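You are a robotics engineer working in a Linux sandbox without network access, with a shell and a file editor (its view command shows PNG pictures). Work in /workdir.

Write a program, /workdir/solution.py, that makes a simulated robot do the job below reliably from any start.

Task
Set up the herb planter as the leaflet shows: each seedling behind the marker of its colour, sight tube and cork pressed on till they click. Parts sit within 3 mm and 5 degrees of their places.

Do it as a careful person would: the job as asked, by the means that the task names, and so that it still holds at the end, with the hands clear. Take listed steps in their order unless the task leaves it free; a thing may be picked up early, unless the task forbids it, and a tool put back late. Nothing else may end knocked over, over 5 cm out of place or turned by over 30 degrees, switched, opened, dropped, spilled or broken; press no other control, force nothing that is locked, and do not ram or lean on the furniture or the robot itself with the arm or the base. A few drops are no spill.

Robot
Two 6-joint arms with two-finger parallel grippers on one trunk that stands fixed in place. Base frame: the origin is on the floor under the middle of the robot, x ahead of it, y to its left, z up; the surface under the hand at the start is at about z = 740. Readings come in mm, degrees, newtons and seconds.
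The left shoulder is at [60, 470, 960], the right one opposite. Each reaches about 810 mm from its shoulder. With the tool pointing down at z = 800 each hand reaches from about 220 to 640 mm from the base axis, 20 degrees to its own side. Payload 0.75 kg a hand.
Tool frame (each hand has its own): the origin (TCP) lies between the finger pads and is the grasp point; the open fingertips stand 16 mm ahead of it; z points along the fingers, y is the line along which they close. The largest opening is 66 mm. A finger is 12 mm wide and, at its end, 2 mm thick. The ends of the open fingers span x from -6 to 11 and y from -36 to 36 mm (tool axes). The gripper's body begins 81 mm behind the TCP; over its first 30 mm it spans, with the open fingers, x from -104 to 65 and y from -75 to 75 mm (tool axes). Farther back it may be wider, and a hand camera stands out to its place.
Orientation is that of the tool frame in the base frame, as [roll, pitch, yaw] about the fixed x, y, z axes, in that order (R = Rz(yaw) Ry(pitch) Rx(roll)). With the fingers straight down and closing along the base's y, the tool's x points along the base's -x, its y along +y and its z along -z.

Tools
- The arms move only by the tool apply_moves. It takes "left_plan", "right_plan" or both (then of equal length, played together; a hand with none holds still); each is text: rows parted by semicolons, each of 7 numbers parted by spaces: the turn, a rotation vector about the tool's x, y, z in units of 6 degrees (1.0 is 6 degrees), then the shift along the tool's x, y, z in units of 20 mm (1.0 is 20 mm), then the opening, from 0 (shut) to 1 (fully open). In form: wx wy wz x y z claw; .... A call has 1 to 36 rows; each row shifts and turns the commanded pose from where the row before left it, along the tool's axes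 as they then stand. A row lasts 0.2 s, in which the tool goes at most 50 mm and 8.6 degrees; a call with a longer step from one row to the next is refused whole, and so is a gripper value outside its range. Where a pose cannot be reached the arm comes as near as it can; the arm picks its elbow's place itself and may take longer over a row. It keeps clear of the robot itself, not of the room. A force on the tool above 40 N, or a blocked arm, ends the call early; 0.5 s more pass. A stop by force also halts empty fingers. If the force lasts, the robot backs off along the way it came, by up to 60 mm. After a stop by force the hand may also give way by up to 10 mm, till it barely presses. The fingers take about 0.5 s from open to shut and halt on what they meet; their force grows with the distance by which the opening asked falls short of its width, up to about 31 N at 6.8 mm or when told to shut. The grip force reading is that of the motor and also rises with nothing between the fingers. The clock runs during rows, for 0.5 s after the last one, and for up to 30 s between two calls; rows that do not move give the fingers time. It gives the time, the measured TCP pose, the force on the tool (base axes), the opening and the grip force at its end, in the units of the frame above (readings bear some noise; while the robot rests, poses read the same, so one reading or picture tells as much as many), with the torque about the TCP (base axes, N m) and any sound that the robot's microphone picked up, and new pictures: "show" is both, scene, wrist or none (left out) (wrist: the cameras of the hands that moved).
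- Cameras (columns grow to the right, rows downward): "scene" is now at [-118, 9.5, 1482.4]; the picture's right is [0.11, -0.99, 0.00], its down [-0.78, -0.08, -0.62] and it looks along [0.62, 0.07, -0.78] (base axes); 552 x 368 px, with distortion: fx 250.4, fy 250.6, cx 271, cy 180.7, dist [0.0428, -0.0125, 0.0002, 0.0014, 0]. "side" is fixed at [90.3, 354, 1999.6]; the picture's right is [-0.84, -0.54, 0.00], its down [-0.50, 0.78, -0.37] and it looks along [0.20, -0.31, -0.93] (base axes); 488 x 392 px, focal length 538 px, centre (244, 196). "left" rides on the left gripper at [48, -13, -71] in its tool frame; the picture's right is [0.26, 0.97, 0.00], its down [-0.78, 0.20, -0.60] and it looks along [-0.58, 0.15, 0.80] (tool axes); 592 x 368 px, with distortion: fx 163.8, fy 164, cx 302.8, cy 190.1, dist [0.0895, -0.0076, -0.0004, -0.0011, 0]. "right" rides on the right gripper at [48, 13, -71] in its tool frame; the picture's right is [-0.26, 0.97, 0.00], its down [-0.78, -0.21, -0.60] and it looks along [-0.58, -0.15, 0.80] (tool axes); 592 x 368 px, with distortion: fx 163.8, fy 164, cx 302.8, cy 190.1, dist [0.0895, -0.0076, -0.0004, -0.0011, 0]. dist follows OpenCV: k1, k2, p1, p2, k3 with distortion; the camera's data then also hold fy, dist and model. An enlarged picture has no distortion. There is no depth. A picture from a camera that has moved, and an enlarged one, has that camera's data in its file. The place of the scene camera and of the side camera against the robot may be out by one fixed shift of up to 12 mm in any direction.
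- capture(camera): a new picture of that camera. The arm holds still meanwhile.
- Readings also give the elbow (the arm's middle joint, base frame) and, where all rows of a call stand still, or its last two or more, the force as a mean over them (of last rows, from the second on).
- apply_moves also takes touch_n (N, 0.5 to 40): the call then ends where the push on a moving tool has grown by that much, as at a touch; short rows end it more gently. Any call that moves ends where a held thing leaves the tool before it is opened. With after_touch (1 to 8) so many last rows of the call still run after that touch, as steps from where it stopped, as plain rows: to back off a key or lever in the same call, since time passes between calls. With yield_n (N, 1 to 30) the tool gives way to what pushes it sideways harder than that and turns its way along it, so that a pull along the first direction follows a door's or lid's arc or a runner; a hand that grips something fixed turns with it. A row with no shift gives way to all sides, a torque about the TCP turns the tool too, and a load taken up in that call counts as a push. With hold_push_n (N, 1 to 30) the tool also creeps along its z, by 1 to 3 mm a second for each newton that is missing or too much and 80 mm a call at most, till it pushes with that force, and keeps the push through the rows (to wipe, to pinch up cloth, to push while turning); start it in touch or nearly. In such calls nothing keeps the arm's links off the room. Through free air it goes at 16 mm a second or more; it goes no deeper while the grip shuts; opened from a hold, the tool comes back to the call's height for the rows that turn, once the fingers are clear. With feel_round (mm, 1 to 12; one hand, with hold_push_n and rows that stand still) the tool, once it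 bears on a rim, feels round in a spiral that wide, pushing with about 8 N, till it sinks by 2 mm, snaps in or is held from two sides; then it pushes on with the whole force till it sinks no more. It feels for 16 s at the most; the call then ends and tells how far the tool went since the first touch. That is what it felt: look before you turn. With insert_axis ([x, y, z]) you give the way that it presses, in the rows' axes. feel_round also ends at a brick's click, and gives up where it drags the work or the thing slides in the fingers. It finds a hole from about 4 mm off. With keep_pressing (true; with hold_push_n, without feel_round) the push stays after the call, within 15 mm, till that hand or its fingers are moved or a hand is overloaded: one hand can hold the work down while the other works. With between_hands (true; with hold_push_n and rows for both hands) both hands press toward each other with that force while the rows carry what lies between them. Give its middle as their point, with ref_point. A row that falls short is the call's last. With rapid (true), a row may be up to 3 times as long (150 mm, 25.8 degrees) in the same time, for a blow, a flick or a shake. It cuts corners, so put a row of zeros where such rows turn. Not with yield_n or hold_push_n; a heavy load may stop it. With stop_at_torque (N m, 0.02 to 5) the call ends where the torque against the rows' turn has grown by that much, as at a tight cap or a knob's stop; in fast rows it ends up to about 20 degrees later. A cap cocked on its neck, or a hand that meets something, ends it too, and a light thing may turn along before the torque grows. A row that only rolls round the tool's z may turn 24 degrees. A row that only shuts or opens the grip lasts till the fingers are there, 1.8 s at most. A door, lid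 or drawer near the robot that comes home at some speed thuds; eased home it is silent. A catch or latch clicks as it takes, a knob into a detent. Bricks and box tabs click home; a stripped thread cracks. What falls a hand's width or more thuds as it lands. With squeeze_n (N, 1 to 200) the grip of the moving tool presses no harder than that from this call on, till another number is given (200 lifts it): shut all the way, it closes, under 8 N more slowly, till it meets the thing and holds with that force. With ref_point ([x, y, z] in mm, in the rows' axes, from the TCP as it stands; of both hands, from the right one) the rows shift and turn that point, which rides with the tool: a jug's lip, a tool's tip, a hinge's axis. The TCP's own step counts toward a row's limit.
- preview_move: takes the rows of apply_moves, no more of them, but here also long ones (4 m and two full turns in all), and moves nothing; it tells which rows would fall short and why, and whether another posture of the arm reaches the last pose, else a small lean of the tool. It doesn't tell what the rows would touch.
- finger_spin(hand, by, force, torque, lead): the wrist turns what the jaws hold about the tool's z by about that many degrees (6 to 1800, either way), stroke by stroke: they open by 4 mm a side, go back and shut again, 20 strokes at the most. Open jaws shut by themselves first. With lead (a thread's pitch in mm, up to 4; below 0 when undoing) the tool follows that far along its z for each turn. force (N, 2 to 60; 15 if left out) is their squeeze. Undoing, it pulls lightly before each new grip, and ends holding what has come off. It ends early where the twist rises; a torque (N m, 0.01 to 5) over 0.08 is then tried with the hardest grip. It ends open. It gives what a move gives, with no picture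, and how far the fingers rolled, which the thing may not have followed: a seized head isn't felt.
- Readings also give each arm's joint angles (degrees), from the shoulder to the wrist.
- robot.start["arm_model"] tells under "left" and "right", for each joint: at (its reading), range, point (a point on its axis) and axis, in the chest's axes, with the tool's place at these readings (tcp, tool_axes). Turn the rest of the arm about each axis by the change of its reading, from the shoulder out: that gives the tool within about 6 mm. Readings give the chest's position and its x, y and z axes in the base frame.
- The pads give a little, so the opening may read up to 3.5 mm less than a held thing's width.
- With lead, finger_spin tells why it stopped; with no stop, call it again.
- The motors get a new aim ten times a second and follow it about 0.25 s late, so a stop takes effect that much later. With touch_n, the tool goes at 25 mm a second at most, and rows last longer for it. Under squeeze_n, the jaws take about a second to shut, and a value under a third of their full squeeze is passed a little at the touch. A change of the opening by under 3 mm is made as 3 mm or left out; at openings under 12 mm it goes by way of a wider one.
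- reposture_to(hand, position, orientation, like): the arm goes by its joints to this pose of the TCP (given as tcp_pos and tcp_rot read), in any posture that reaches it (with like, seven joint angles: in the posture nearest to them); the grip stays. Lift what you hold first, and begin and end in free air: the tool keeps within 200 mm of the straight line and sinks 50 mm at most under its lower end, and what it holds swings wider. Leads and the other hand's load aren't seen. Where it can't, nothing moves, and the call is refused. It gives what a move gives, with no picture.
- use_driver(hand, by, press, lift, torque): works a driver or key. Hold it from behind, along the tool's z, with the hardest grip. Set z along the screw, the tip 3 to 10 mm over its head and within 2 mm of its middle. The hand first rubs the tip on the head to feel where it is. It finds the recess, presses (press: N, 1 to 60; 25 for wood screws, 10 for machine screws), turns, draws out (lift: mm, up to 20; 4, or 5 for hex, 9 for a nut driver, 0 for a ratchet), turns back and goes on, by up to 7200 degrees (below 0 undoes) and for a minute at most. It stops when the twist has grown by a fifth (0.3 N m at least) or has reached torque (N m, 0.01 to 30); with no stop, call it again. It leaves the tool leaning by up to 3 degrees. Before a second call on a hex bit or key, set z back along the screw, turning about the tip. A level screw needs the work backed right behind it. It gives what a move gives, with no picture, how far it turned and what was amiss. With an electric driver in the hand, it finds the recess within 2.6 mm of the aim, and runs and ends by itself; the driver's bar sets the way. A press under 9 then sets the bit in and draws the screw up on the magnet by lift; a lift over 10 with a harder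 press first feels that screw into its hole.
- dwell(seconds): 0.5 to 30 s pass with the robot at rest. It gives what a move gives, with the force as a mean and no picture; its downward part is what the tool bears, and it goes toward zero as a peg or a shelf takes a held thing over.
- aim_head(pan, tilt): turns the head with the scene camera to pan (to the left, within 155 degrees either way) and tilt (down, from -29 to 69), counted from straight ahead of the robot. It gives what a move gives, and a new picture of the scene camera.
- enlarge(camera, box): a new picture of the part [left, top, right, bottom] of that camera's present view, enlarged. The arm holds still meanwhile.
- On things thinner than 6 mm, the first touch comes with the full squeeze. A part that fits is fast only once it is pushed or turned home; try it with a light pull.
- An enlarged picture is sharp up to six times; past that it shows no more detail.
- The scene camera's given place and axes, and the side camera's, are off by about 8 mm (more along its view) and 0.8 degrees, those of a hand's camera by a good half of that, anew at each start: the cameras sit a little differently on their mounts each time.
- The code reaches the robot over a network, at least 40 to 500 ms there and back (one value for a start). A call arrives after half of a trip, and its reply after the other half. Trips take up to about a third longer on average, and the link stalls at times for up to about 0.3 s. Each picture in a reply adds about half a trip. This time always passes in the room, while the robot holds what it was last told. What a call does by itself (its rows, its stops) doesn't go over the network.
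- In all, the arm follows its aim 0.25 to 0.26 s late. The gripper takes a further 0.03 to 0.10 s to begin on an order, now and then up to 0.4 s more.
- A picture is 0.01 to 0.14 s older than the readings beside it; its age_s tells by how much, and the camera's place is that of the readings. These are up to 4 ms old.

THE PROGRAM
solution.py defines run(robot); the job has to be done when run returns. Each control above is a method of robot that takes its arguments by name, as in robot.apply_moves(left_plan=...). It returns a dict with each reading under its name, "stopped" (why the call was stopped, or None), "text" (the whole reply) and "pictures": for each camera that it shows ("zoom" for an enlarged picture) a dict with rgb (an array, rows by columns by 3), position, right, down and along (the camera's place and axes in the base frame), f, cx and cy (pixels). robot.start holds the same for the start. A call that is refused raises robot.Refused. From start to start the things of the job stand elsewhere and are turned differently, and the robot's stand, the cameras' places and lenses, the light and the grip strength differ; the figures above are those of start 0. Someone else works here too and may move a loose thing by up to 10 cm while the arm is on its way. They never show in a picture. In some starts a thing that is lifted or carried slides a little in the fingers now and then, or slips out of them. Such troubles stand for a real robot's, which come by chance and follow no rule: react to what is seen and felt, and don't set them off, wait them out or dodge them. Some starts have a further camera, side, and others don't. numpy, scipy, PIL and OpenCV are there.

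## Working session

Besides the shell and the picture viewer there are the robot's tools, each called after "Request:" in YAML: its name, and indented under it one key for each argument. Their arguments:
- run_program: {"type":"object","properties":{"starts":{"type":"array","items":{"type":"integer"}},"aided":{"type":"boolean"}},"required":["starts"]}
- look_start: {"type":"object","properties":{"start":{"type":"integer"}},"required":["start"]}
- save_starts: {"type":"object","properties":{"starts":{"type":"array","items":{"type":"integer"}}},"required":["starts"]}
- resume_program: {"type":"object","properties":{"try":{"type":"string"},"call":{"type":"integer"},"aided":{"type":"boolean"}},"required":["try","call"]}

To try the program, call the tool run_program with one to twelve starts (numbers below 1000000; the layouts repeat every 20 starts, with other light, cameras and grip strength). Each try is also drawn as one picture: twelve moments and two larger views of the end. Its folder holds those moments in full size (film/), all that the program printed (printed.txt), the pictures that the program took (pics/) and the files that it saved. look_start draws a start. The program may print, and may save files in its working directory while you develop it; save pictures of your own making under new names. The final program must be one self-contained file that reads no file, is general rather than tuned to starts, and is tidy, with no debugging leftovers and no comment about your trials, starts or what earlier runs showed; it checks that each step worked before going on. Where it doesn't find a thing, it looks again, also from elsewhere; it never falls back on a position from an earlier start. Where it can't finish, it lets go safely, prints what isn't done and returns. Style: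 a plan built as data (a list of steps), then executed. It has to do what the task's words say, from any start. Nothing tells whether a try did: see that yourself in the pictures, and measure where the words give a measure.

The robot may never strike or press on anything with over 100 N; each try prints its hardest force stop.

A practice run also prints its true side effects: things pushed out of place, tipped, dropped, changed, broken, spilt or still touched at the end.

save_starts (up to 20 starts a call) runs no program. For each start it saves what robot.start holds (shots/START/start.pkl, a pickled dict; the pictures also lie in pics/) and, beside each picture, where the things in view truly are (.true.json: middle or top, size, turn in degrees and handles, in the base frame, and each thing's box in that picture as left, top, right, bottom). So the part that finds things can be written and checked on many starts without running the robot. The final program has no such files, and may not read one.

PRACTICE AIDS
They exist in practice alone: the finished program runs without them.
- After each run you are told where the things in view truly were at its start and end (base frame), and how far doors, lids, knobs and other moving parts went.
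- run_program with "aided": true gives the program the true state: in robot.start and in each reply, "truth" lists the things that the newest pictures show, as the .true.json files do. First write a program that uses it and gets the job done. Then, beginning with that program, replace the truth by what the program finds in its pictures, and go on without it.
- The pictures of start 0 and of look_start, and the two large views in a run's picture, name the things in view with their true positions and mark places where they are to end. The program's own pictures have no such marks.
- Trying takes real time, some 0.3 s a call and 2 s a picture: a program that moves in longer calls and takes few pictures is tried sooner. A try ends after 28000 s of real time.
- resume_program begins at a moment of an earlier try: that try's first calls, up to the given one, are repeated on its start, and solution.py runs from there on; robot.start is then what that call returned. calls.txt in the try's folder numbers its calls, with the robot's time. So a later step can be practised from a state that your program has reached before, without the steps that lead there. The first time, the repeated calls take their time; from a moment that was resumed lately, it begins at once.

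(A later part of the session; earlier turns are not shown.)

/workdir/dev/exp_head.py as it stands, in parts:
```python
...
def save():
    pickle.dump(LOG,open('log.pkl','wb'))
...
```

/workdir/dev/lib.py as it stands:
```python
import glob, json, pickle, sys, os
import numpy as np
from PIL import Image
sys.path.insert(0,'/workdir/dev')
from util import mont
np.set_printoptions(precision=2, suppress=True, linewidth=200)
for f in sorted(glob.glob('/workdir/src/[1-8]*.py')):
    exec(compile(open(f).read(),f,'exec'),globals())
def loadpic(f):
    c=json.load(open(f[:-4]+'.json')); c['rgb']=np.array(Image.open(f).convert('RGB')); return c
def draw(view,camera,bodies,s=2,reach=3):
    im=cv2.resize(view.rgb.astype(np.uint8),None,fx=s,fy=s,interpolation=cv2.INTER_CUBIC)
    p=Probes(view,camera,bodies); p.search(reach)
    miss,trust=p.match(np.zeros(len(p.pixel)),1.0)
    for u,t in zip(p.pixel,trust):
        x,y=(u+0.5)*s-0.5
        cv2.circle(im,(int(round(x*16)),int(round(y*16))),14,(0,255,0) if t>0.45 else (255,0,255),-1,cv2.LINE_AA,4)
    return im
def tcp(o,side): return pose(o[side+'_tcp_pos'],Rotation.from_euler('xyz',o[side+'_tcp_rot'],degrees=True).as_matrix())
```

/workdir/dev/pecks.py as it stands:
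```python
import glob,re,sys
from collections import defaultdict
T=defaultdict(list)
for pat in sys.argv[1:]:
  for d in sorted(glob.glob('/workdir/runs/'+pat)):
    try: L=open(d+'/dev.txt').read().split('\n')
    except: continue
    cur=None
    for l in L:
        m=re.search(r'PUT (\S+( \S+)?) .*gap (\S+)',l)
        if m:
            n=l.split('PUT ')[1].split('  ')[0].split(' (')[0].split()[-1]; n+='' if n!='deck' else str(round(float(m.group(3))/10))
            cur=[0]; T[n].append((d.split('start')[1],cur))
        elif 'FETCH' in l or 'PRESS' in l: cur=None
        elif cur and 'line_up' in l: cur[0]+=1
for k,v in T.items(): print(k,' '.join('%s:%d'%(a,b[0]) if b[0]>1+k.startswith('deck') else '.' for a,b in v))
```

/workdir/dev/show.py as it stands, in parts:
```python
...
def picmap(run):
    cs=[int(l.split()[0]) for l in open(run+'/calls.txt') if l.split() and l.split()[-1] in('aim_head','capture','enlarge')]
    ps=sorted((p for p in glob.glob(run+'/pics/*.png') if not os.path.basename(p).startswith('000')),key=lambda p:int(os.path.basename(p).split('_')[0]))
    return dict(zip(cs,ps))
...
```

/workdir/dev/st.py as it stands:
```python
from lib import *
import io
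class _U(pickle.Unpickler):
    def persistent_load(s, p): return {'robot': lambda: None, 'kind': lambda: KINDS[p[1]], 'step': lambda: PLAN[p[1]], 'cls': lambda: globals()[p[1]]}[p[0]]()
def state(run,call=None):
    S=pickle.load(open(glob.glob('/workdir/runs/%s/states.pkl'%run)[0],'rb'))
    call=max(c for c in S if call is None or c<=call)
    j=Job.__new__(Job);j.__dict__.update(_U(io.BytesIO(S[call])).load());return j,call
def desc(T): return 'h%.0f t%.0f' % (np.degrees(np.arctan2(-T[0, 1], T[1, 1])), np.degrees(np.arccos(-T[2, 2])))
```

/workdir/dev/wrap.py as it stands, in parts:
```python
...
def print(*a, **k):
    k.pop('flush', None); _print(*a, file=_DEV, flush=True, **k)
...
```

Request:
run_program:
  starts: [140,141,142,143,144,145,147,149,152,156,158,159]
  aided: true

```text
start 140: the program ran to its end; ended at 1014 s after 598 calls; force stops 0; side effects: none; picture: runs/029_start140/film.png
truly, at the start (base frame, mm): level float middle [390.0, 195.0, 785.0], turned -90.0 degrees; bamboo deck middle [394.0, -5.0, 763.0], turned -90.0 degrees; slotted plant pot middle [305.0, 190.0, 771.0], turned -90.0 degrees; basil seedling middle [305.0, -123.0, 790.0], turned -90.0 degrees; basil marker middle [530.0, -210.0, 779.0], turned -90.0 degrees; slotted plant pot middle [305.0, 107.0, 771.0], turned -90.0 degrees; chives seedling middle [305.0, -193.0, 797.0], turned -90.0 degrees; chives marker middle [390.0, -210.0, 779.0], turned -90.0 degrees; slotted plant pot middle [305.0, 24.0, 771.0], turned -90.0 degrees; parsley seedling middle [305.0, -53.0, 787.0], turned -90.0 degrees; parsley marker middle [460.0, -210.0, 779.0], turned -90.0 degrees; clear sight tube middle [535.0, 195.0, 774.0], turned -90.0 degrees;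 cork stopper middle [465.0, 197.0, 765.0], turned -90.0 degrees; potting board middle [430.0, -5.0, 754.0], turned -90.0 degrees; knurled gland nut middle [333.0, -325.0, 747.0], turned -90.0 degrees; blue planter trough middle [503.0, -5.0, 777.0], turned -90.0 degrees
truly, at the end (base frame, mm): level float middle [510.0, 118.0, 792.0], turned -100.0 degrees; bamboo deck middle [509.0, -5.0, 807.0], turned -90.0 degrees; slotted plant pot middle [509.0, 65.0, 805.0], turned -130.0 degrees; basil seedling middle [508.0, 65.0, 828.0], turned -85.0 degrees; basil marker middle [465.0, 64.0, 807.0], turned -90.0 degrees; slotted plant pot middle [510.0, -5.0, 805.0], turned -110.0 degrees; chives seedling middle [510.0, -6.0, 835.0], turned -25.0 degrees; chives marker middle [465.0, -6.0, 807.0], turned -90.0 degrees; slotted plant pot middle [510.0, -74.0, 805.0], turned -99.0 degrees; parsley seedling middle [510.0, -74.0, 825.0], turned -115.0 degrees; parsley marker middle [465.0, -75.0, 807.0], turned -90.0 degrees; clear sight tube middle [509.0, 118.0, 835.0], turned -89.0 degrees; cork stopper middle [510.0, -128.0, 813.0], turned -163.0 degrees; knurled gland nut middle [333.0, -325.0, 747.0], turned -90.0 degrees; green index cap middle [312.0, -502.0, 747.0], turned -90.0 degrees; knurled gland nut middle [402.0, -325.0, 747.0], turned -90.0 degrees

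start 141: the program ran to its end; ended at 1022 s after 648 calls; force stops 0; side effects: none; picture: runs/029_start141/film.png
truly, at the start (base frame, mm): level float middle [390.0, 195.0, 785.0], turned -90.0 degrees; bamboo deck middle [394.0, -5.0, 763.0], turned -90.0 degrees; slotted plant pot middle [305.0, 190.0, 771.0], turned -90.0 degrees; basil seedling middle [305.0, -123.0, 790.0], turned -90.0 degrees; basil marker middle [530.0, -210.0, 779.0], turned -90.0 degrees; slotted plant pot middle [305.0, 107.0, 771.0], turned -90.0 degrees; chives seedling middle [305.0, -193.0, 797.0], turned -90.0 degrees; chives marker middle [390.0, -210.0, 779.0], turned -90.0 degrees; slotted plant pot middle [305.0, 24.0, 771.0], turned -90.0 degrees; parsley seedling middle [305.0, -53.0, 787.0], turned -90.0 degrees; parsley marker middle [460.0, -210.0, 779.0], turned -90.0 degrees; clear sight tube middle [535.0, 195.0, 774.0], turned -90.0 degrees; cork stopper middle [465.0, 197.0, 765.0], turned -90.0 degrees; potting board middle [430.0, -5.0, 754.0], turned -90.0 degrees; blue planter trough middle [503.0, -5.0, 777.0], turned -90.0 degrees; knurled gland nut middle [333.0, -325.0, 747.0], turned -90.0 degrees
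truly, at the end (base frame, mm): level float middle [511.0, 118.0, 792.0], turned -100.0 degrees; bamboo deck middle [511.0, -5.0, 807.0], turned -90.0 degrees; slotted plant pot middle [512.0, 65.0, 805.0], turned -100.0 degrees; basil seedling middle [513.0, 64.0, 828.0], turned -85.0 degrees; basil marker middle [467.0, 65.0, 807.0], turned -89.0 degrees; slotted plant pot middle [511.0, -75.0, 805.0], turned -55.0 degrees; chives seedling middle [512.0, -6.0, 835.0], turned -40.0 degrees; chives marker middle [466.0, -6.0, 807.0], turned -90.0 degrees; slotted plant pot middle [512.0, -5.0, 805.0], turned -121.0 degrees; parsley seedling middle [511.0, -75.0, 825.0], turned -115.0 degrees; parsley marker middle [466.0, -75.0, 807.0], turned -90.0 degrees; clear sight tube middle [512.0, 118.0, 835.0], turned -90.0 degrees; cork stopper middle [511.0, -128.0, 813.0], turned -164.0 degrees; knurled gland nut middle [333.0, -325.0, 747.0], turned -90.0 degrees; green index cap middle [312.0, -502.0, 747.0], turned -90.0 degrees; knurled gland nut middle [402.0, -325.0, 747.0], turned -90.0 degrees

start 142: the program ran to its end; ended at 1157 s after 591 calls; force stops 0; side effects: none; picture: runs/029_start142/film.png
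truly, at the start (base frame, mm): level float middle [390.0, 195.0, 785.0], turned -90.0 degrees; bamboo deck middle [394.0, -5.0, 763.0], turned -90.0 degrees; slotted plant pot middle [305.0, 190.0, 771.0], turned -90.0 degrees; basil seedling middle [305.0, -123.0, 790.0], turned -90.0 degrees; basil marker middle [530.0, -210.0, 779.0], turned -90.0 degrees; slotted plant pot middle [305.0, 107.0, 771.0], turned -90.0 degrees; chives seedling middle [305.0, -193.0, 797.0], turned -90.0 degrees; chives marker middle [390.0, -210.0, 779.0], turned -90.0 degrees; slotted plant pot middle [305.0, 24.0, 771.0], turned -90.0 degrees; parsley seedling middle [305.0, -53.0, 787.0], turned -90.0 degrees; parsley marker middle [460.0, -210.0, 779.0], turned -90.0 degrees; clear sight tube middle [535.0, 195.0, 774.0], turned -90.0 degrees; cork stopper middle [465.0, 197.0, 765.0], turned -90.0 degrees; potting board middle [430.0, -5.0, 754.0], turned -90.0 degrees; knurled gland nut middle [333.0, -325.0, 747.0], turned -90.0 degrees; blue planter trough middle [503.0, -5.0, 777.0], turned -90.0 degrees
truly, at the end (base frame, mm): level float middle [510.0, 118.0, 792.0], turned -100.0 degrees; bamboo deck middle [510.0, -4.0, 807.0], turned -90.0 degrees; slotted plant pot middle [510.0, 66.0, 805.0], turned -101.0 degrees; basil seedling middle [511.0, 66.0, 828.0], turned -87.0 degrees; basil marker middle [466.0, 65.0, 807.0], turned -92.0 degrees; slotted plant pot middle [510.0, -5.0, 805.0], turned -110.0 degrees; chives seedling middle [511.0, -5.0, 835.0], turned -46.0 degrees; chives marker middle [466.0, -5.0, 807.0], turned -90.0 degrees; slotted plant pot middle [510.0, -74.0, 805.0], turned -69.0 degrees; parsley seedling middle [511.0, -73.0, 825.0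], turned -106.0 degrees; parsley marker middle [465.0, -75.0, 807.0], turned -90.0 degrees; clear sight tube middle [509.0, 119.0, 835.0], turned -90.0 degrees; cork stopper middle [510.0, -127.0, 813.0], turned -166.0 degrees; knurled gland nut middle [333.0, -325.0, 747.0], turned -90.0 degrees; green index cap middle [312.0, -502.0, 747.0], turned -90.0 degrees; knurled gland nut middle [402.0, -325.0, 747.0], turned -90.0 degrees

start 143: the program ran to its end; ended at 1042 s after 565 calls; force stops 0; side effects: none; picture: runs/029_start143/film.png
truly, at the start (base frame, mm): level float middle [390.0, 145.0, 785.0], turned -90.0 degrees; bamboo deck middle [394.0, -55.0, 763.0], turned -90.0 degrees; slotted plant pot middle [305.0, 140.0, 771.0], turned -90.0 degrees; basil seedling middle [305.0, -173.0, 790.0], turned -90.0 degrees; basil marker middle [530.0, -260.0, 779.0], turned -90.0 degrees; slotted plant pot middle [305.0, 57.0, 771.0], turned -90.0 degrees; chives seedling middle [305.0, -243.0, 797.0], turned -90.0 degrees; chives marker middle [390.0, -260.0, 779.0], turned -90.0 degrees; slotted plant pot middle [305.0, -26.0, 771.0], turned -90.0 degrees; parsley seedling middle [305.0, -103.0, 787.0], turned -90.0 degrees; parsley marker middle [460.0, -260.0, 779.0], turned -90.0 degrees; clear sight tube middle [535.0, 145.0, 774.0], turned -90.0 degrees; cork stopper middle [465.0, 147.0, 765.0], turned -90.0 degrees; potting board middle [430.0, -55.0, 754.0], turned -90.0 degrees; knurled gland nut middle [333.0, -375.0, 747.0], turned -90.0 degrees; knurled gland nut middle [402.0, -375.0, 747.0], turned -90.0 degrees
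truly, at the end (base frame, mm): level float middle [511.0, 68.0, 792.0], turned -89.0 degrees; bamboo deck middle [511.0, -56.0, 807.0], turned -90.0 degrees; slotted plant pot middle [511.0, 15.0, 805.0], turned -110.0 degrees; basil seedling middle [511.0, 15.0, 828.0], turned -95.0 degrees; basil marker middle [467.0, 15.0, 807.0], turned -89.0 degrees; slotted plant pot middle [511.0, -55.0, 805.0], turned -108.0 degrees; chives seedling middle [512.0, -54.0, 835.0], turned -127.0 degrees; chives marker middle [466.0, -55.0, 807.0], turned -90.0 degrees; slotted plant pot middle [511.0, -125.0, 805.0], turned -101.0 degrees; parsley seedling middle [511.0, -125.0, 825.0], turned -106.0 degrees; parsley marker middle [467.0, -124.0, 807.0], turned -90.0 degrees; clear sight tube middle [511.0, 67.0, 835.0], turned -91.0 degrees; cork stopper middle [510.0, -179.0, 813.0], turned -125.0 degrees; knurled gland nut middle [333.0, -375.0, 747.0], turned -90.0 degrees; knurled gland nut middle [402.0, -375.0, 747.0], turned -90.0 degrees; green index cap middle [312.0, -552.0, 747.0], turned -90.0 degrees

start 144: the program ran to its end; ended at 973 s after 616 calls; force stops 0; side effects: none; picture: runs/029_start144/film.png
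truly, at the start (base frame, mm): level float middle [390.0, 195.0, 785.0], turned -90.0 degrees; bamboo deck middle [394.0, -5.0, 763.0], turned -90.0 degrees; slotted plant pot middle [305.0, 190.0, 771.0], turned -90.0 degrees; basil seedling middle [305.0, -123.0, 790.0], turned -90.0 degrees; basil marker middle [530.0, -210.0, 779.0], turned -90.0 degrees; slotted plant pot middle [305.0, 107.0, 771.0], turned -90.0 degrees; chives seedling middle [305.0, -193.0, 797.0], turned -90.0 degrees; chives marker middle [390.0, -210.0, 779.0], turned -90.0 degrees; slotted plant pot middle [305.0, 24.0, 771.0], turned -90.0 degrees; parsley seedling middle [305.0, -53.0, 787.0], turned -90.0 degrees; parsley marker middle [460.0, -210.0, 779.0], turned -90.0 degrees; clear sight tube middle [535.0, 195.0, 774.0], turned -90.0 degrees; cork stopper middle [465.0, 197.0, 765.0], turned -90.0 degrees; potting board middle [430.0, -5.0, 754.0], turned -90.0 degrees; blue planter trough middle [503.0, -5.0, 777.0], turned -90.0 degrees; knurled gland nut middle [333.0, -325.0, 747.0], turned -90.0 degrees
truly, at the end (base frame, mm): level float middle [509.0, 118.0, 792.0], turned -100.0 degrees; bamboo deck middle [510.0, -6.0, 807.0], turned -90.0 degrees; slotted plant pot middle [510.0, 64.0, 805.0], turned -108.0 degrees; basil seedling middle [510.0, 65.0, 828.0], turned -86.0 degrees; basil marker middle [466.0, 64.0, 807.0], turned -90.0 degrees; slotted plant pot middle [509.0, -6.0, 805.0], turned -109.0 degrees; chives seedling middle [509.0, -6.0, 835.0], turned -35.0 degrees; chives marker middle [465.0, -6.0, 807.0], turned -89.0 degrees; slotted plant pot middle [509.0, -76.0, 805.0], turned -100.0 degrees; parsley seedling middle [508.0, -76.0, 825.0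], turned -114.0 degrees; parsley marker middle [466.0, -76.0, 807.0], turned -90.0 degrees; clear sight tube middle [510.0, 117.0, 835.0], turned -91.0 degrees; cork stopper middle [509.0, -129.0, 813.0], turned -156.0 degrees; knurled gland nut middle [333.0, -325.0, 747.0], turned -90.0 degrees; green index cap middle [312.0, -502.0, 747.0], turned -90.0 degrees; knurled gland nut middle [402.0, -325.0, 747.0], turned -90.0 degrees

start 145: the program ran to its end; ended at 952 s after 579 calls; force stops 0; side effects: none; picture: runs/029_start145/film.png
truly, at the start (base frame, mm): level float middle [390.0, 195.0, 785.0], turned -90.0 degrees; bamboo deck middle [394.0, -5.0, 763.0], turned -90.0 degrees; slotted plant pot middle [305.0, 190.0, 771.0], turned -90.0 degrees; basil seedling middle [305.0, -123.0, 790.0], turned -90.0 degrees; basil marker middle [530.0, -210.0, 779.0], turned -90.0 degrees; slotted plant pot middle [305.0, 107.0, 771.0], turned -90.0 degrees; chives seedling middle [305.0, -193.0, 797.0], turned -90.0 degrees; chives marker middle [390.0, -210.0, 779.0], turned -90.0 degrees; slotted plant pot middle [305.0, 24.0, 771.0], turned -90.0 degrees; parsley seedling middle [305.0, -53.0, 787.0], turned -90.0 degrees; parsley marker middle [460.0, -210.0, 779.0], turned -90.0 degrees; clear sight tube middle [535.0, 195.0, 774.0], turned -90.0 degrees; cork stopper middle [465.0, 197.0, 765.0], turned -90.0 degrees; potting board middle [430.0, -5.0, 754.0], turned -90.0 degrees; knurled gland nut middle [333.0, -325.0, 747.0], turned -90.0 degrees; blue planter trough middle [503.0, -5.0, 777.0], turned -90.0 degrees
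truly, at the end (base frame, mm): level float middle [510.0, 117.0, 792.0], turned -100.0 degrees; bamboo deck middle [509.0, -5.0, 807.0], turned -90.0 degrees; slotted plant pot middle [510.0, 65.0, 805.0], turned -62.0 degrees; basil seedling middle [510.0, 64.0, 828.0], turned -85.0 degrees; basil marker middle [466.0, 65.0, 807.0], turned -90.0 degrees; slotted plant pot middle [509.0, -5.0, 805.0], turned -111.0 degrees; chives seedling middle [509.0, -6.0, 835.0], turned -25.0 degrees; chives marker middle [465.0, -6.0, 807.0], turned -90.0 degrees; slotted plant pot middle [509.0, -74.0, 805.0], turned -101.0 degrees; parsley seedling middle [509.0, -74.0, 825.0], turned -107.0 degrees; parsley marker middle [466.0, -75.0, 807.0], turned -90.0 degrees; clear sight tube middle [509.0, 118.0, 835.0], turned -91.0 degrees; cork stopper middle [509.0, -128.0, 813.0], turned -157.0 degrees; knurled gland nut middle [333.0, -325.0, 747.0], turned -90.0 degrees; knurled gland nut middle [402.0, -325.0, 747.0], turned -90.0 degrees; green index cap middle [312.0, -502.0, 747.0], turned -90.0 degrees

start 147: the program ran to its end; ended at 941 s after 562 calls; force stops 0; side effects: none; picture: runs/029_start147/film.png
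truly, at the start (base frame, mm): level float middle [390.0, 195.0, 785.0], turned -90.0 degrees; bamboo deck middle [394.0, -5.0, 763.0], turned -90.0 degrees; slotted plant pot middle [305.0, 190.0, 771.0], turned -90.0 degrees; basil seedling middle [305.0, -123.0, 790.0], turned -90.0 degrees; basil marker middle [530.0, -210.0, 779.0], turned -90.0 degrees; slotted plant pot middle [305.0, 107.0, 771.0], turned -90.0 degrees; chives seedling middle [305.0, -193.0, 797.0], turned -90.0 degrees; chives marker middle [390.0, -210.0, 779.0], turned -90.0 degrees; slotted plant pot middle [305.0, 24.0, 771.0], turned -90.0 degrees; parsley seedling middle [305.0, -53.0, 787.0], turned -90.0 degrees; parsley marker middle [460.0, -210.0, 779.0], turned -90.0 degrees; clear sight tube middle [535.0, 195.0, 774.0], turned -90.0 degrees; cork stopper middle [465.0, 197.0, 765.0], turned -90.0 degrees; knurled gland nut middle [333.0, -325.0, 747.0], turned -90.0 degrees; potting board middle [430.0, -5.0, 754.0], turned -90.0 degrees; knurled gland nut middle [402.0, -325.0, 747.0], turned -90.0 degrees
truly, at the end (base frame, mm): level float middle [510.0, 118.0, 792.0], turned -101.0 degrees; bamboo deck middle [510.0, -6.0, 807.0], turned -90.0 degrees; slotted plant pot middle [511.0, 63.0, 805.0], turned -111.0 degrees; basil seedling middle [511.0, 63.0, 828.0], turned -84.0 degrees; basil marker middle [466.0, 65.0, 807.0], turned -90.0 degrees; slotted plant pot middle [511.0, -7.0, 805.0], turned -109.0 degrees; chives seedling middle [511.0, -7.0, 835.0], turned -35.0 degrees; chives marker middle [466.0, -5.0, 807.0], turned -89.0 degrees; slotted plant pot middle [510.0, -77.0, 805.0], turned -92.0 degrees; parsley seedling middle [510.0, -77.0, 825.0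], turned -114.0 degrees; parsley marker middle [466.0, -76.0, 807.0], turned -90.0 degrees; clear sight tube middle [510.0, 117.0, 835.0], turned -99.0 degrees; cork stopper middle [510.0, -129.0, 813.0], turned -170.0 degrees; knurled gland nut middle [333.0, -325.0, 747.0], turned -90.0 degrees; green index cap middle [312.0, -502.0, 747.0], turned -90.0 degrees; knurled gland nut middle [402.0, -325.0, 747.0], turned -90.0 degrees

start 149: the program ran to its end; ended at 911 s after 593 calls; force stops 0; side effects: none; picture: runs/029_start149/film.png
truly, at the start (base frame, mm): level float middle [390.0, 145.0, 785.0], turned -90.0 degrees; bamboo deck middle [394.0, -55.0, 763.0], turned -90.0 degrees; slotted plant pot middle [305.0, 140.0, 771.0], turned -90.0 degrees; basil seedling middle [305.0, -173.0, 790.0], turned -90.0 degrees; basil marker middle [530.0, -260.0, 779.0], turned -90.0 degrees; slotted plant pot middle [305.0, 57.0, 771.0], turned -90.0 degrees; chives seedling middle [305.0, -243.0, 797.0], turned -90.0 degrees; chives marker middle [390.0, -260.0, 779.0], turned -90.0 degrees; slotted plant pot middle [305.0, -26.0, 771.0], turned -90.0 degrees; parsley seedling middle [305.0, -103.0, 787.0], turned -90.0 degrees; parsley marker middle [460.0, -260.0, 779.0], turned -90.0 degrees; clear sight tube middle [535.0, 145.0, 774.0], turned -90.0 degrees; cork stopper middle [465.0, 147.0, 765.0], turned -90.0 degrees; potting board middle [430.0, -55.0, 754.0], turned -90.0 degrees; blue planter trough middle [503.0, -55.0, 777.0], turned -90.0 degrees; knurled gland nut middle [333.0, -375.0, 747.0], turned -90.0 degrees
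truly, at the end (base frame, mm): level float middle [510.0, 67.0, 792.0], turned -99.0 degrees; bamboo deck middle [510.0, -56.0, 807.0], turned -90.0 degrees; slotted plant pot middle [509.0, 14.0, 805.0], turned -114.0 degrees; basil seedling middle [510.0, 14.0, 828.0], turned -93.0 degrees; basil marker middle [465.0, 14.0, 807.0], turned -90.0 degrees; slotted plant pot middle [510.0, -56.0, 805.0], turned -110.0 degrees; chives seedling middle [509.0, -56.0, 835.0], turned -35.0 degrees; chives marker middle [466.0, -55.0, 807.0], turned -90.0 degrees; slotted plant pot middle [509.0, -127.0, 805.0], turned -100.0 degrees; parsley seedling middle [510.0, -126.0, 825.0], turned -106.0 degrees; parsley marker middle [465.0, -126.0, 807.0], turned -90.0 degrees; clear sight tube middle [510.0, 67.0, 835.0], turned -90.0 degrees; cork stopper middle [509.0, -179.0, 813.0], turned 176.0 degrees; knurled gland nut middle [333.0, -375.0, 747.0], turned -90.0 degrees; knurled gland nut middle [402.0, -375.0, 747.0], turned -90.0 degrees; green index cap middle [312.0, -552.0, 747.0], turned -90.0 degrees

start 152: the program ran to its end; ended at 1292 s after 755 calls; force stops 0; side effects: none; picture: runs/029_start152/film.png
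truly, at the start (base frame, mm): level float middle [440.0, 245.0, 785.0], turned -90.0 degrees; bamboo deck middle [444.0, 45.0, 763.0], turned -90.0 degrees; slotted plant pot middle [355.0, 240.0, 771.0], turned -90.0 degrees; basil seedling middle [355.0, -73.0, 790.0], turned -90.0 degrees; basil marker middle [580.0, -160.0, 779.0], turned -90.0 degrees; slotted plant pot middle [355.0, 157.0, 771.0], turned -90.0 degrees; chives seedling middle [355.0, -143.0, 797.0], turned -90.0 degrees; chives marker middle [440.0, -160.0, 779.0], turned -90.0 degrees; slotted plant pot middle [355.0, 74.0, 771.0], turned -90.0 degrees; parsley seedling middle [355.0, -3.0, 787.0], turned -90.0 degrees; parsley marker middle [510.0, -160.0, 779.0], turned -90.0 degrees; clear sight tube middle [585.0, 245.0, 774.0], turned -90.0 degrees; cork stopper middle [515.0, 247.0, 765.0], turned -90.0 degrees; knurled gland nut middle [383.0, -275.0, 747.0], turned -90.0 degrees; breakfast tray middle [488.0, 444.0, 756.0], turned -90.0 degrees; knurled gland nut middle [452.0, -275.0, 747.0], turned -90.0 degrees
truly, at the end (base frame, mm): level float middle [562.0, 167.0, 792.0], turned -99.0 degrees; bamboo deck middle [562.0, 43.0, 807.0], turned -90.0 degrees; slotted plant pot middle [562.0, 113.0, 805.0], turned -137.0 degrees; basil seedling middle [561.0, 113.0, 828.0], turned -91.0 degrees; basil marker middle [518.0, 114.0, 807.0], turned -92.0 degrees; slotted plant pot middle [562.0, 43.0, 805.0], turned -123.0 degrees; chives seedling middle [563.0, 42.0, 835.0], turned -45.0 degrees; chives marker middle [517.0, 44.0, 807.0], turned -90.0 degrees; slotted plant pot middle [562.0, -27.0, 805.0], turned -36.0 degrees; parsley seedling middle [563.0, -28.0, 825.0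], turned -47.0 degrees; parsley marker middle [517.0, -25.0, 807.0], turned -90.0 degrees; clear sight tube middle [562.0, 166.0, 835.0], turned -100.0 degrees; cork stopper middle [562.0, -80.0, 813.0], turned -170.0 degrees; green index cap middle [362.0, -452.0, 747.0], turned -90.0 degrees; red index cap middle [362.0, -512.0, 747.0], turned -90.0 degrees; knurled gland nut middle [383.0, -275.0, 747.0], turned -90.0 degrees

start 156: the program ran to its end; ended at 1102 s after 677 calls; force stops 0; side effects: none; picture: runs/029_start156/film.png
truly, at the start (base frame, mm): level float middle [440.0, 145.0, 785.0], turned -90.0 degrees; bamboo deck middle [444.0, -55.0, 763.0], turned -90.0 degrees; slotted plant pot middle [355.0, 140.0, 771.0], turned -90.0 degrees; basil seedling middle [355.0, -173.0, 790.0], turned -90.0 degrees; basil marker middle [580.0, -260.0, 779.0], turned -90.0 degrees; slotted plant pot middle [355.0, 57.0, 771.0], turned -90.0 degrees; chives seedling middle [355.0, -243.0, 797.0], turned -90.0 degrees; chives marker middle [440.0, -260.0, 779.0], turned -90.0 degrees; slotted plant pot middle [355.0, -26.0, 771.0], turned -90.0 degrees; parsley seedling middle [355.0, -103.0, 787.0], turned -90.0 degrees; parsley marker middle [510.0, -260.0, 779.0], turned -90.0 degrees; clear sight tube middle [585.0, 145.0, 774.0], turned -90.0 degrees; cork stopper middle [515.0, 147.0, 765.0], turned -90.0 degrees; potting board middle [480.0, -55.0, 754.0], turned -90.0 degrees; knurled gland nut middle [383.0, -375.0, 747.0], turned -90.0 degrees; knurled gland nut middle [452.0, -375.0, 747.0], turned -90.0 degrees
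truly, at the end (base frame, mm): level float middle [561.0, 67.0, 792.0], turned -48.0 degrees; bamboo deck middle [560.0, -56.0, 807.0], turned -90.0 degrees; slotted plant pot middle [561.0, 14.0, 805.0], turned -121.0 degrees; basil seedling middle [561.0, 14.0, 828.0], turned -101.0 degrees; basil marker middle [517.0, 15.0, 807.0], turned -88.0 degrees; slotted plant pot middle [561.0, -56.0, 805.0], turned -115.0 degrees; chives seedling middle [562.0, -55.0, 835.0], turned -175.0 degrees; chives marker middle [517.0, -55.0, 807.0], turned -90.0 degrees; slotted plant pot middle [561.0, -125.0, 805.0], turned -90.0 degrees; parsley seedling middle [562.0, -125.0, 825.0], turned -106.0 degrees; parsley marker middle [516.0, -125.0, 807.0], turned -90.0 degrees; clear sight tube middle [561.0, 67.0, 835.0], turned -90.0 degrees; cork stopper middle [560.0, -179.0, 813.0], turned -163.0 degrees; knurled gland nut middle [383.0, -375.0, 747.0], turned -90.0 degrees; knurled gland nut middle [452.0, -375.0, 747.0], turned -90.0 degrees; green index cap middle [362.0, -552.0, 747.0], turned -90.0 degrees

start 158: the program ran to its end; ended at 1066 s after 571 calls; force stops 0; side effects: none; picture: runs/029_start158/film.png
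truly, at the start (base frame, mm): level float middle [390.0, 95.0, 785.0], turned -90.0 degrees; bamboo deck middle [394.0, -105.0, 763.0], turned -90.0 degrees; slotted plant pot middle [305.0, 90.0, 771.0], turned -90.0 degrees; basil seedling middle [305.0, -223.0, 790.0], turned -90.0 degrees; basil marker middle [530.0, -310.0, 779.0], turned -90.0 degrees; slotted plant pot middle [305.0, 7.0, 771.0], turned -90.0 degrees; chives seedling middle [305.0, -293.0, 797.0], turned -90.0 degrees; chives marker middle [390.0, -310.0, 779.0], turned -90.0 degrees; slotted plant pot middle [305.0, -76.0, 771.0], turned -90.0 degrees; parsley seedling middle [305.0, -153.0, 787.0], turned -90.0 degrees; parsley marker middle [460.0, -310.0, 779.0], turned -90.0 degrees; clear sight tube middle [535.0, 95.0, 774.0], turned -90.0 degrees; cork stopper middle [465.0, 97.0, 765.0], turned -90.0 degrees; knurled gland nut middle [402.0, -425.0, 747.0], turned -90.0 degrees; knurled gland nut middle [333.0, -425.0, 747.0], turned -90.0 degrees; knurled gland nut middle [471.0, -425.0, 747.0], turned -90.0 degrees
truly, at the end (base frame, mm): level float middle [514.0, 19.0, 792.0], turned -102.0 degrees; bamboo deck middle [512.0, -105.0, 807.0], turned -90.0 degrees; slotted plant pot middle [513.0, -34.0, 805.0], turned -111.0 degrees; basil seedling middle [513.0, -33.0, 828.0], turned -42.0 degrees; basil marker middle [469.0, -34.0, 807.0], turned -91.0 degrees; slotted plant pot middle [513.0, -104.0, 805.0], turned -70.0 degrees; chives seedling middle [513.0, -104.0, 835.0], turned -46.0 degrees; chives marker middle [469.0, -103.0, 807.0], turned -91.0 degrees; slotted plant pot middle [513.0, -174.0, 805.0], turned -90.0 degrees; parsley seedling middle [513.0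, -174.0, 825.0], turned -106.0 degrees; parsley marker middle [467.0, -174.0, 807.0], turned -91.0 degrees; clear sight tube middle [513.0, 18.0, 835.0], turned -100.0 degrees; cork stopper middle [512.0, -228.0, 813.0], turned -19.0 degrees; knurled gland nut middle [333.0, -425.0, 747.0], turned -90.0 degrees; knurled gland nut middle [402.0, -425.0, 747.0], turned -90.0 degrees; knurled gland nut middle [471.0, -425.0, 747.0], turned -90.0 degrees

start 159: the program ran to its end; ended at 1483 s after 780 calls; force stops 0; side effects: none; picture: runs/029_start159/film.png
truly, at the start (base frame, mm): level float middle [440.0, 195.0, 785.0], turned -90.0 degrees; bamboo deck middle [444.0, -5.0, 763.0], turned -90.0 degrees; slotted plant pot middle [355.0, 190.0, 771.0], turned -90.0 degrees; basil seedling middle [355.0, -123.0, 790.0], turned -90.0 degrees; basil marker middle [580.0, -210.0, 779.0], turned -90.0 degrees; slotted plant pot middle [355.0, 107.0, 771.0], turned -90.0 degrees; chives seedling middle [355.0, -193.0, 797.0], turned -90.0 degrees; chives marker middle [440.0, -210.0, 779.0], turned -90.0 degrees; slotted plant pot middle [355.0, 24.0, 771.0], turned -90.0 degrees; parsley seedling middle [355.0, -53.0, 787.0], turned -90.0 degrees; parsley marker middle [510.0, -210.0, 779.0], turned -90.0 degrees; clear sight tube middle [585.0, 195.0, 774.0], turned -90.0 degrees; cork stopper middle [515.0, 197.0, 765.0], turned -90.0 degrees; potting board middle [480.0, -5.0, 754.0], turned -90.0 degrees; blue planter trough middle [553.0, -5.0, 777.0], turned -90.0 degrees; breakfast tray middle [488.0, 394.0, 756.0], turned -90.0 degrees
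truly, at the end (base frame, mm): level float middle [560.0, 118.0, 792.0], turned -89.0 degrees; bamboo deck middle [559.0, -6.0, 807.0], turned -90.0 degrees; slotted plant pot middle [560.0, 64.0, 805.0], turned -61.0 degrees; basil seedling middle [560.0, 64.0, 828.0], turned -89.0 degrees; basil marker middle [515.0, 65.0, 807.0], turned -92.0 degrees; slotted plant pot middle [559.0, -6.0, 805.0], turned -85.0 degrees; chives seedling middle [560.0, -6.0, 835.0], turned -44.0 degrees; chives marker middle [515.0, -4.0, 807.0], turned -90.0 degrees; slotted plant pot middle [560.0, -75.0, 805.0], turned -71.0 degrees; parsley seedling middle [560.0, -75.0, 825.0], turned -115.0 degrees; parsley marker middle [514.0, -75.0, 807.0], turned -90.0 degrees; clear sight tube middle [559.0, 117.0, 835.0], turned -99.0 degrees; cork stopper middle [559.0, -129.0, 813.0], turned -164.0 degrees; green index cap middle [362.0, -502.0, 747.0], turned -90.0 degrees; knurled gland nut middle [383.0, -325.0, 747.0], turned -90.0 degrees; knurled gland nut middle [452.0, -325.0, 747.0], turned -90.0 degrees
```

```bash
cd /workdir && N=24 dev/tr '029*' | grep -v "survey missing \[\]\|is set up\|END real"; cd dev; python3 pecks.py '029*'; cp -r ../src src_029
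```

```text
== 029_start140
== 029_start141
Trouble: the right camera does not find the kit
== 029_start142
== 029_start143
Trouble: the left camera does not show the cork where it was
== 029_start144
== 029_start145
== 029_start147
== 029_start149
== 029_start152
Trouble: the left camera does not show the pot where it was
== 029_start156
Trouble: the right camera does not show the cork where it was
== 029_start158
== 029_start159
Trouble: the pot seems to have been moved
float . . . . . . . . . . . .
deck3 . . . . 144:3 . . . . 158:4
tube . 141:2 142:2 143:2 . . 147:2 . 152:3 156:3 158:2 .
stop . . . . . . . . 152:2 . . . . . . . . . .
cork . . . . . . . . . . . .
pot . . . . . . . . . . . . . . . . . . . . . . . . . . . . . . . . . . . .
seedling . . . . . . . . . . . . . . . . . . . . . . . . . . . . . . . . . . . .
marker 140:2 . . 141:2 . . . . . . . . . . . . . . . . . . . . 152:11 152:2 152:3 . . . . . . 159:2 159:2 .
deck5 . 159:4
```

View /workdir/runs/028_start126/film.png

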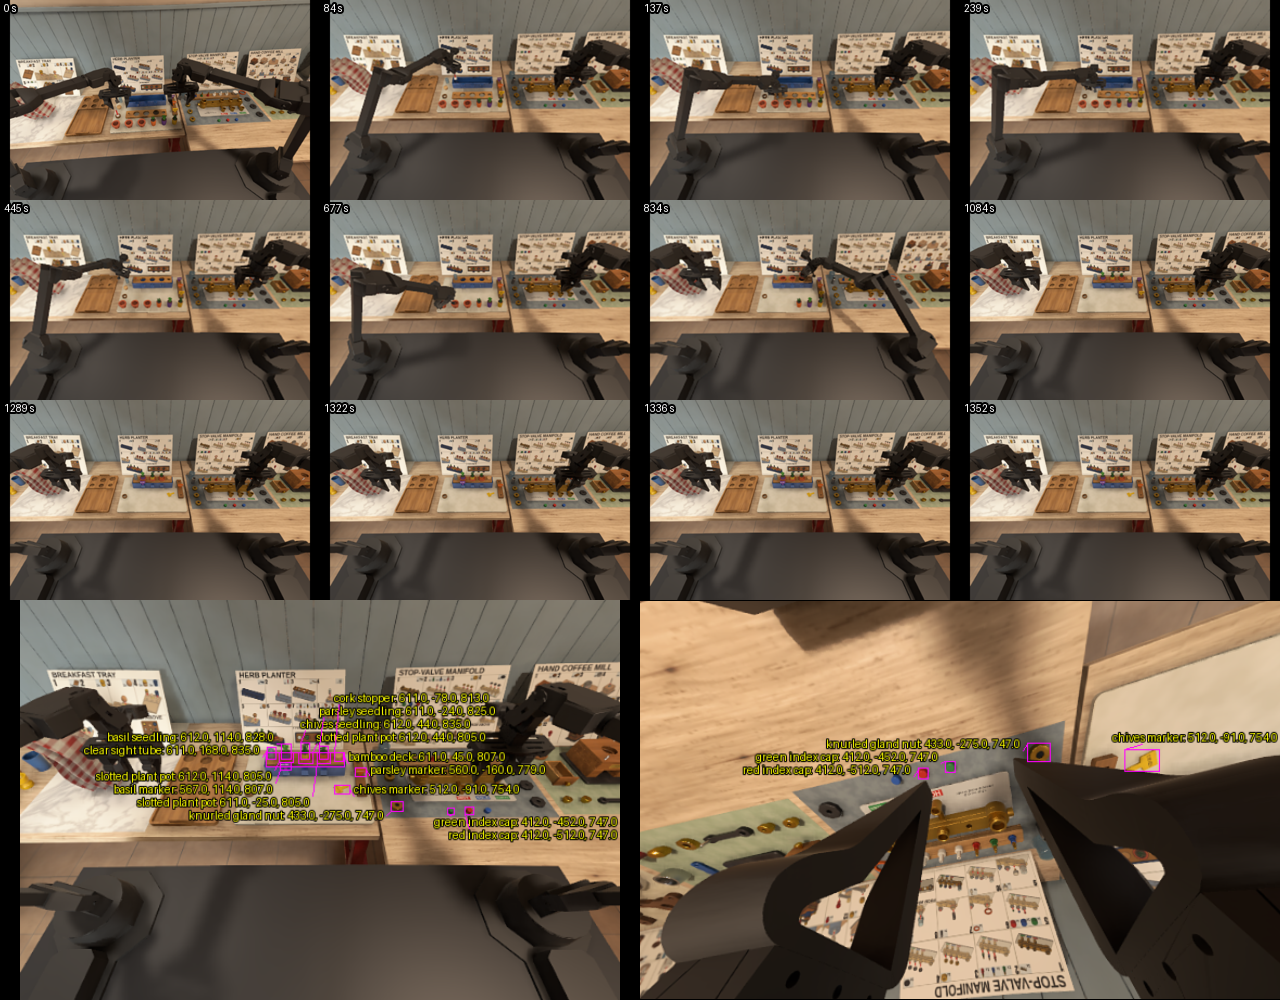

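```bash
cd /workdir/dev && python3 - <<'E'
from show import *
run='/workdir/runs/028_start126'; m=picmap(run)
print([(c,os.path.basename(p)) for c,p in m.items() if 700<=c<=713])
ims=[cv2.resize(np.array(Image.open(m[c]).convert('RGB')),(828,552),interpolation=cv2.INTER_CUBIC) for c in (711,703)]
Image.fromarray(np.hstack(ims)).save('o.png')
E
```

```text
[(702, '760_right.png'), (703, '761_zoom.png'), (710, '769_scene.png'), (711, '770_zoom.png'), (712, '771_zoom.png'), (713, '772_scene.png')]
```

View /workdir/dev/o.png

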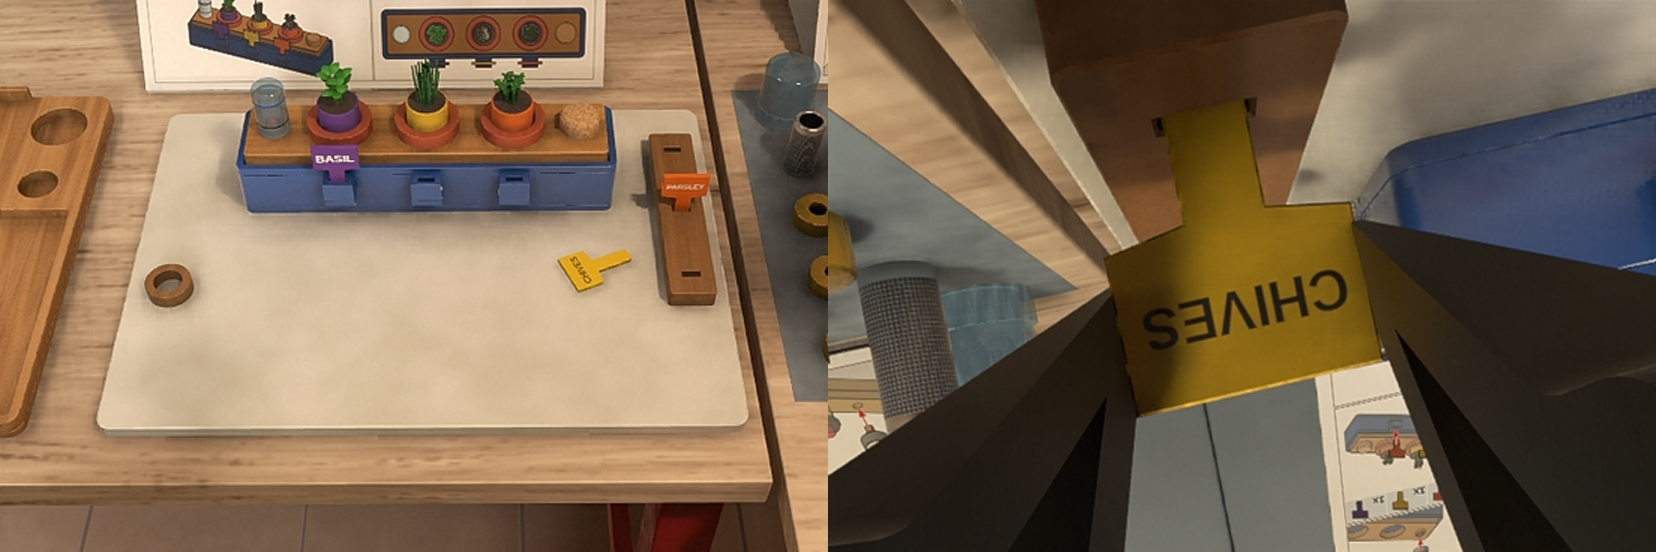

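```bash
cd /workdir/dev && cat t30.py; python3 - <<'E'
from st import *
j,c=state('028_start126',700)
for h in j.hands: print(h.chain.limits.T, h.chain.wrist, h.angles)
E
./lg 029_start141 0 30 | cut -c1-200
```

```text
from t16 import *
for shift in sorted(set(SHIFT.values())):
    b,H=world(shift);print('shift',shift)
    for h in H: h.angles=h.swing(h.angles,h.home,40)[-1]
    for step in PLAN:
        for k in range(3):
            t=time.time()
            p=max([p for p in b.parts if p.name==step.kind and p.step is None],key=lambda p:p.pose[1,3])
            grip,spin,place,last=next_carry(b,H,p,step);h=grip.hand
            A,B=p.pose@spin@grip.tool,b.seat(place)@last@grip.tool
            print('  ',step.name,'->',place.name,np.array(place.at) if place is not step else '',h.side,desc(A),desc(B),'%.0f %.0f'%(norm(h.gauge.arm(A)),norm(h.gauge.arm(B))),h.gauge.posture(A).round(),h.gauge.posture(B).round(),'%.1fs'%(time.time()-t))
            p.pose=b.seat(place)
            if place is step: p.step=step;break
        if step.clicks:
            T=stances(b,p,p.pose,touches_on(p.kind,H),HOVER);g=min(T,key=lambda g:g.cost+T[g][0]);A=p.pose@T[g][1]@g.tool
            print('     press',g.hand.side,desc(A),'%.1f'%T[g][0],'%.0f'%norm(g.hand.gauge.arm(A)))
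[[-175.  -104.    15.5 -175.  -105.  -175. ]
 [ 175.    70.   178.   175.   126.   175. ]] [  -0.11   -0.02 -199.73] [ 43.39  38.67  84.81 -64.22  28.23  80.84]
[[-175.  -104.    15.5 -175.  -105.  -175. ]
 [ 175.    70.   178.   175.   126.   175. ]] [  -0.14   -0.09 -199.72] [ 14.41 -19.11 118.05   2.27  78.14  14.39]
#7 survey missing [] 
#13 fit0 cal left d=[-7.5 -8.9 -0.6 2.9 -1.8 1.8] 0.91
#13 calibrated left [43.7 -9.4 -64.6] 0.77 true-read [-8.7 5 -0.6 3 -1.8 -1.2]
#20 fit0 cal right d=[-7.5 -0.1 -6.7 -0.8 -3.7 -0.4] 0.54 | ?deck 382/0.24 | ?float 61/0.15 | ?cork 43/0.16
#20 calibrated right [48.2 12.9 -70.3] 0.72 true-read [0 0 0 0 0 0]
Trouble: the right camera does not find the kit
#24 survey missing [] 
#30 fit0 cal right d=[-4.4 7.2 -10.1 -2.9 -3.8 -2.2] 0.93
#30 calibrated right [46.5 14.3 -72.8] 0.70 true-read [-11.1 9.3 1.9 -3.2 -3.5 6.8]
#30 FETCH float [379.5 199.4 752] lean 0 left h-35 t10 t 70.0
```

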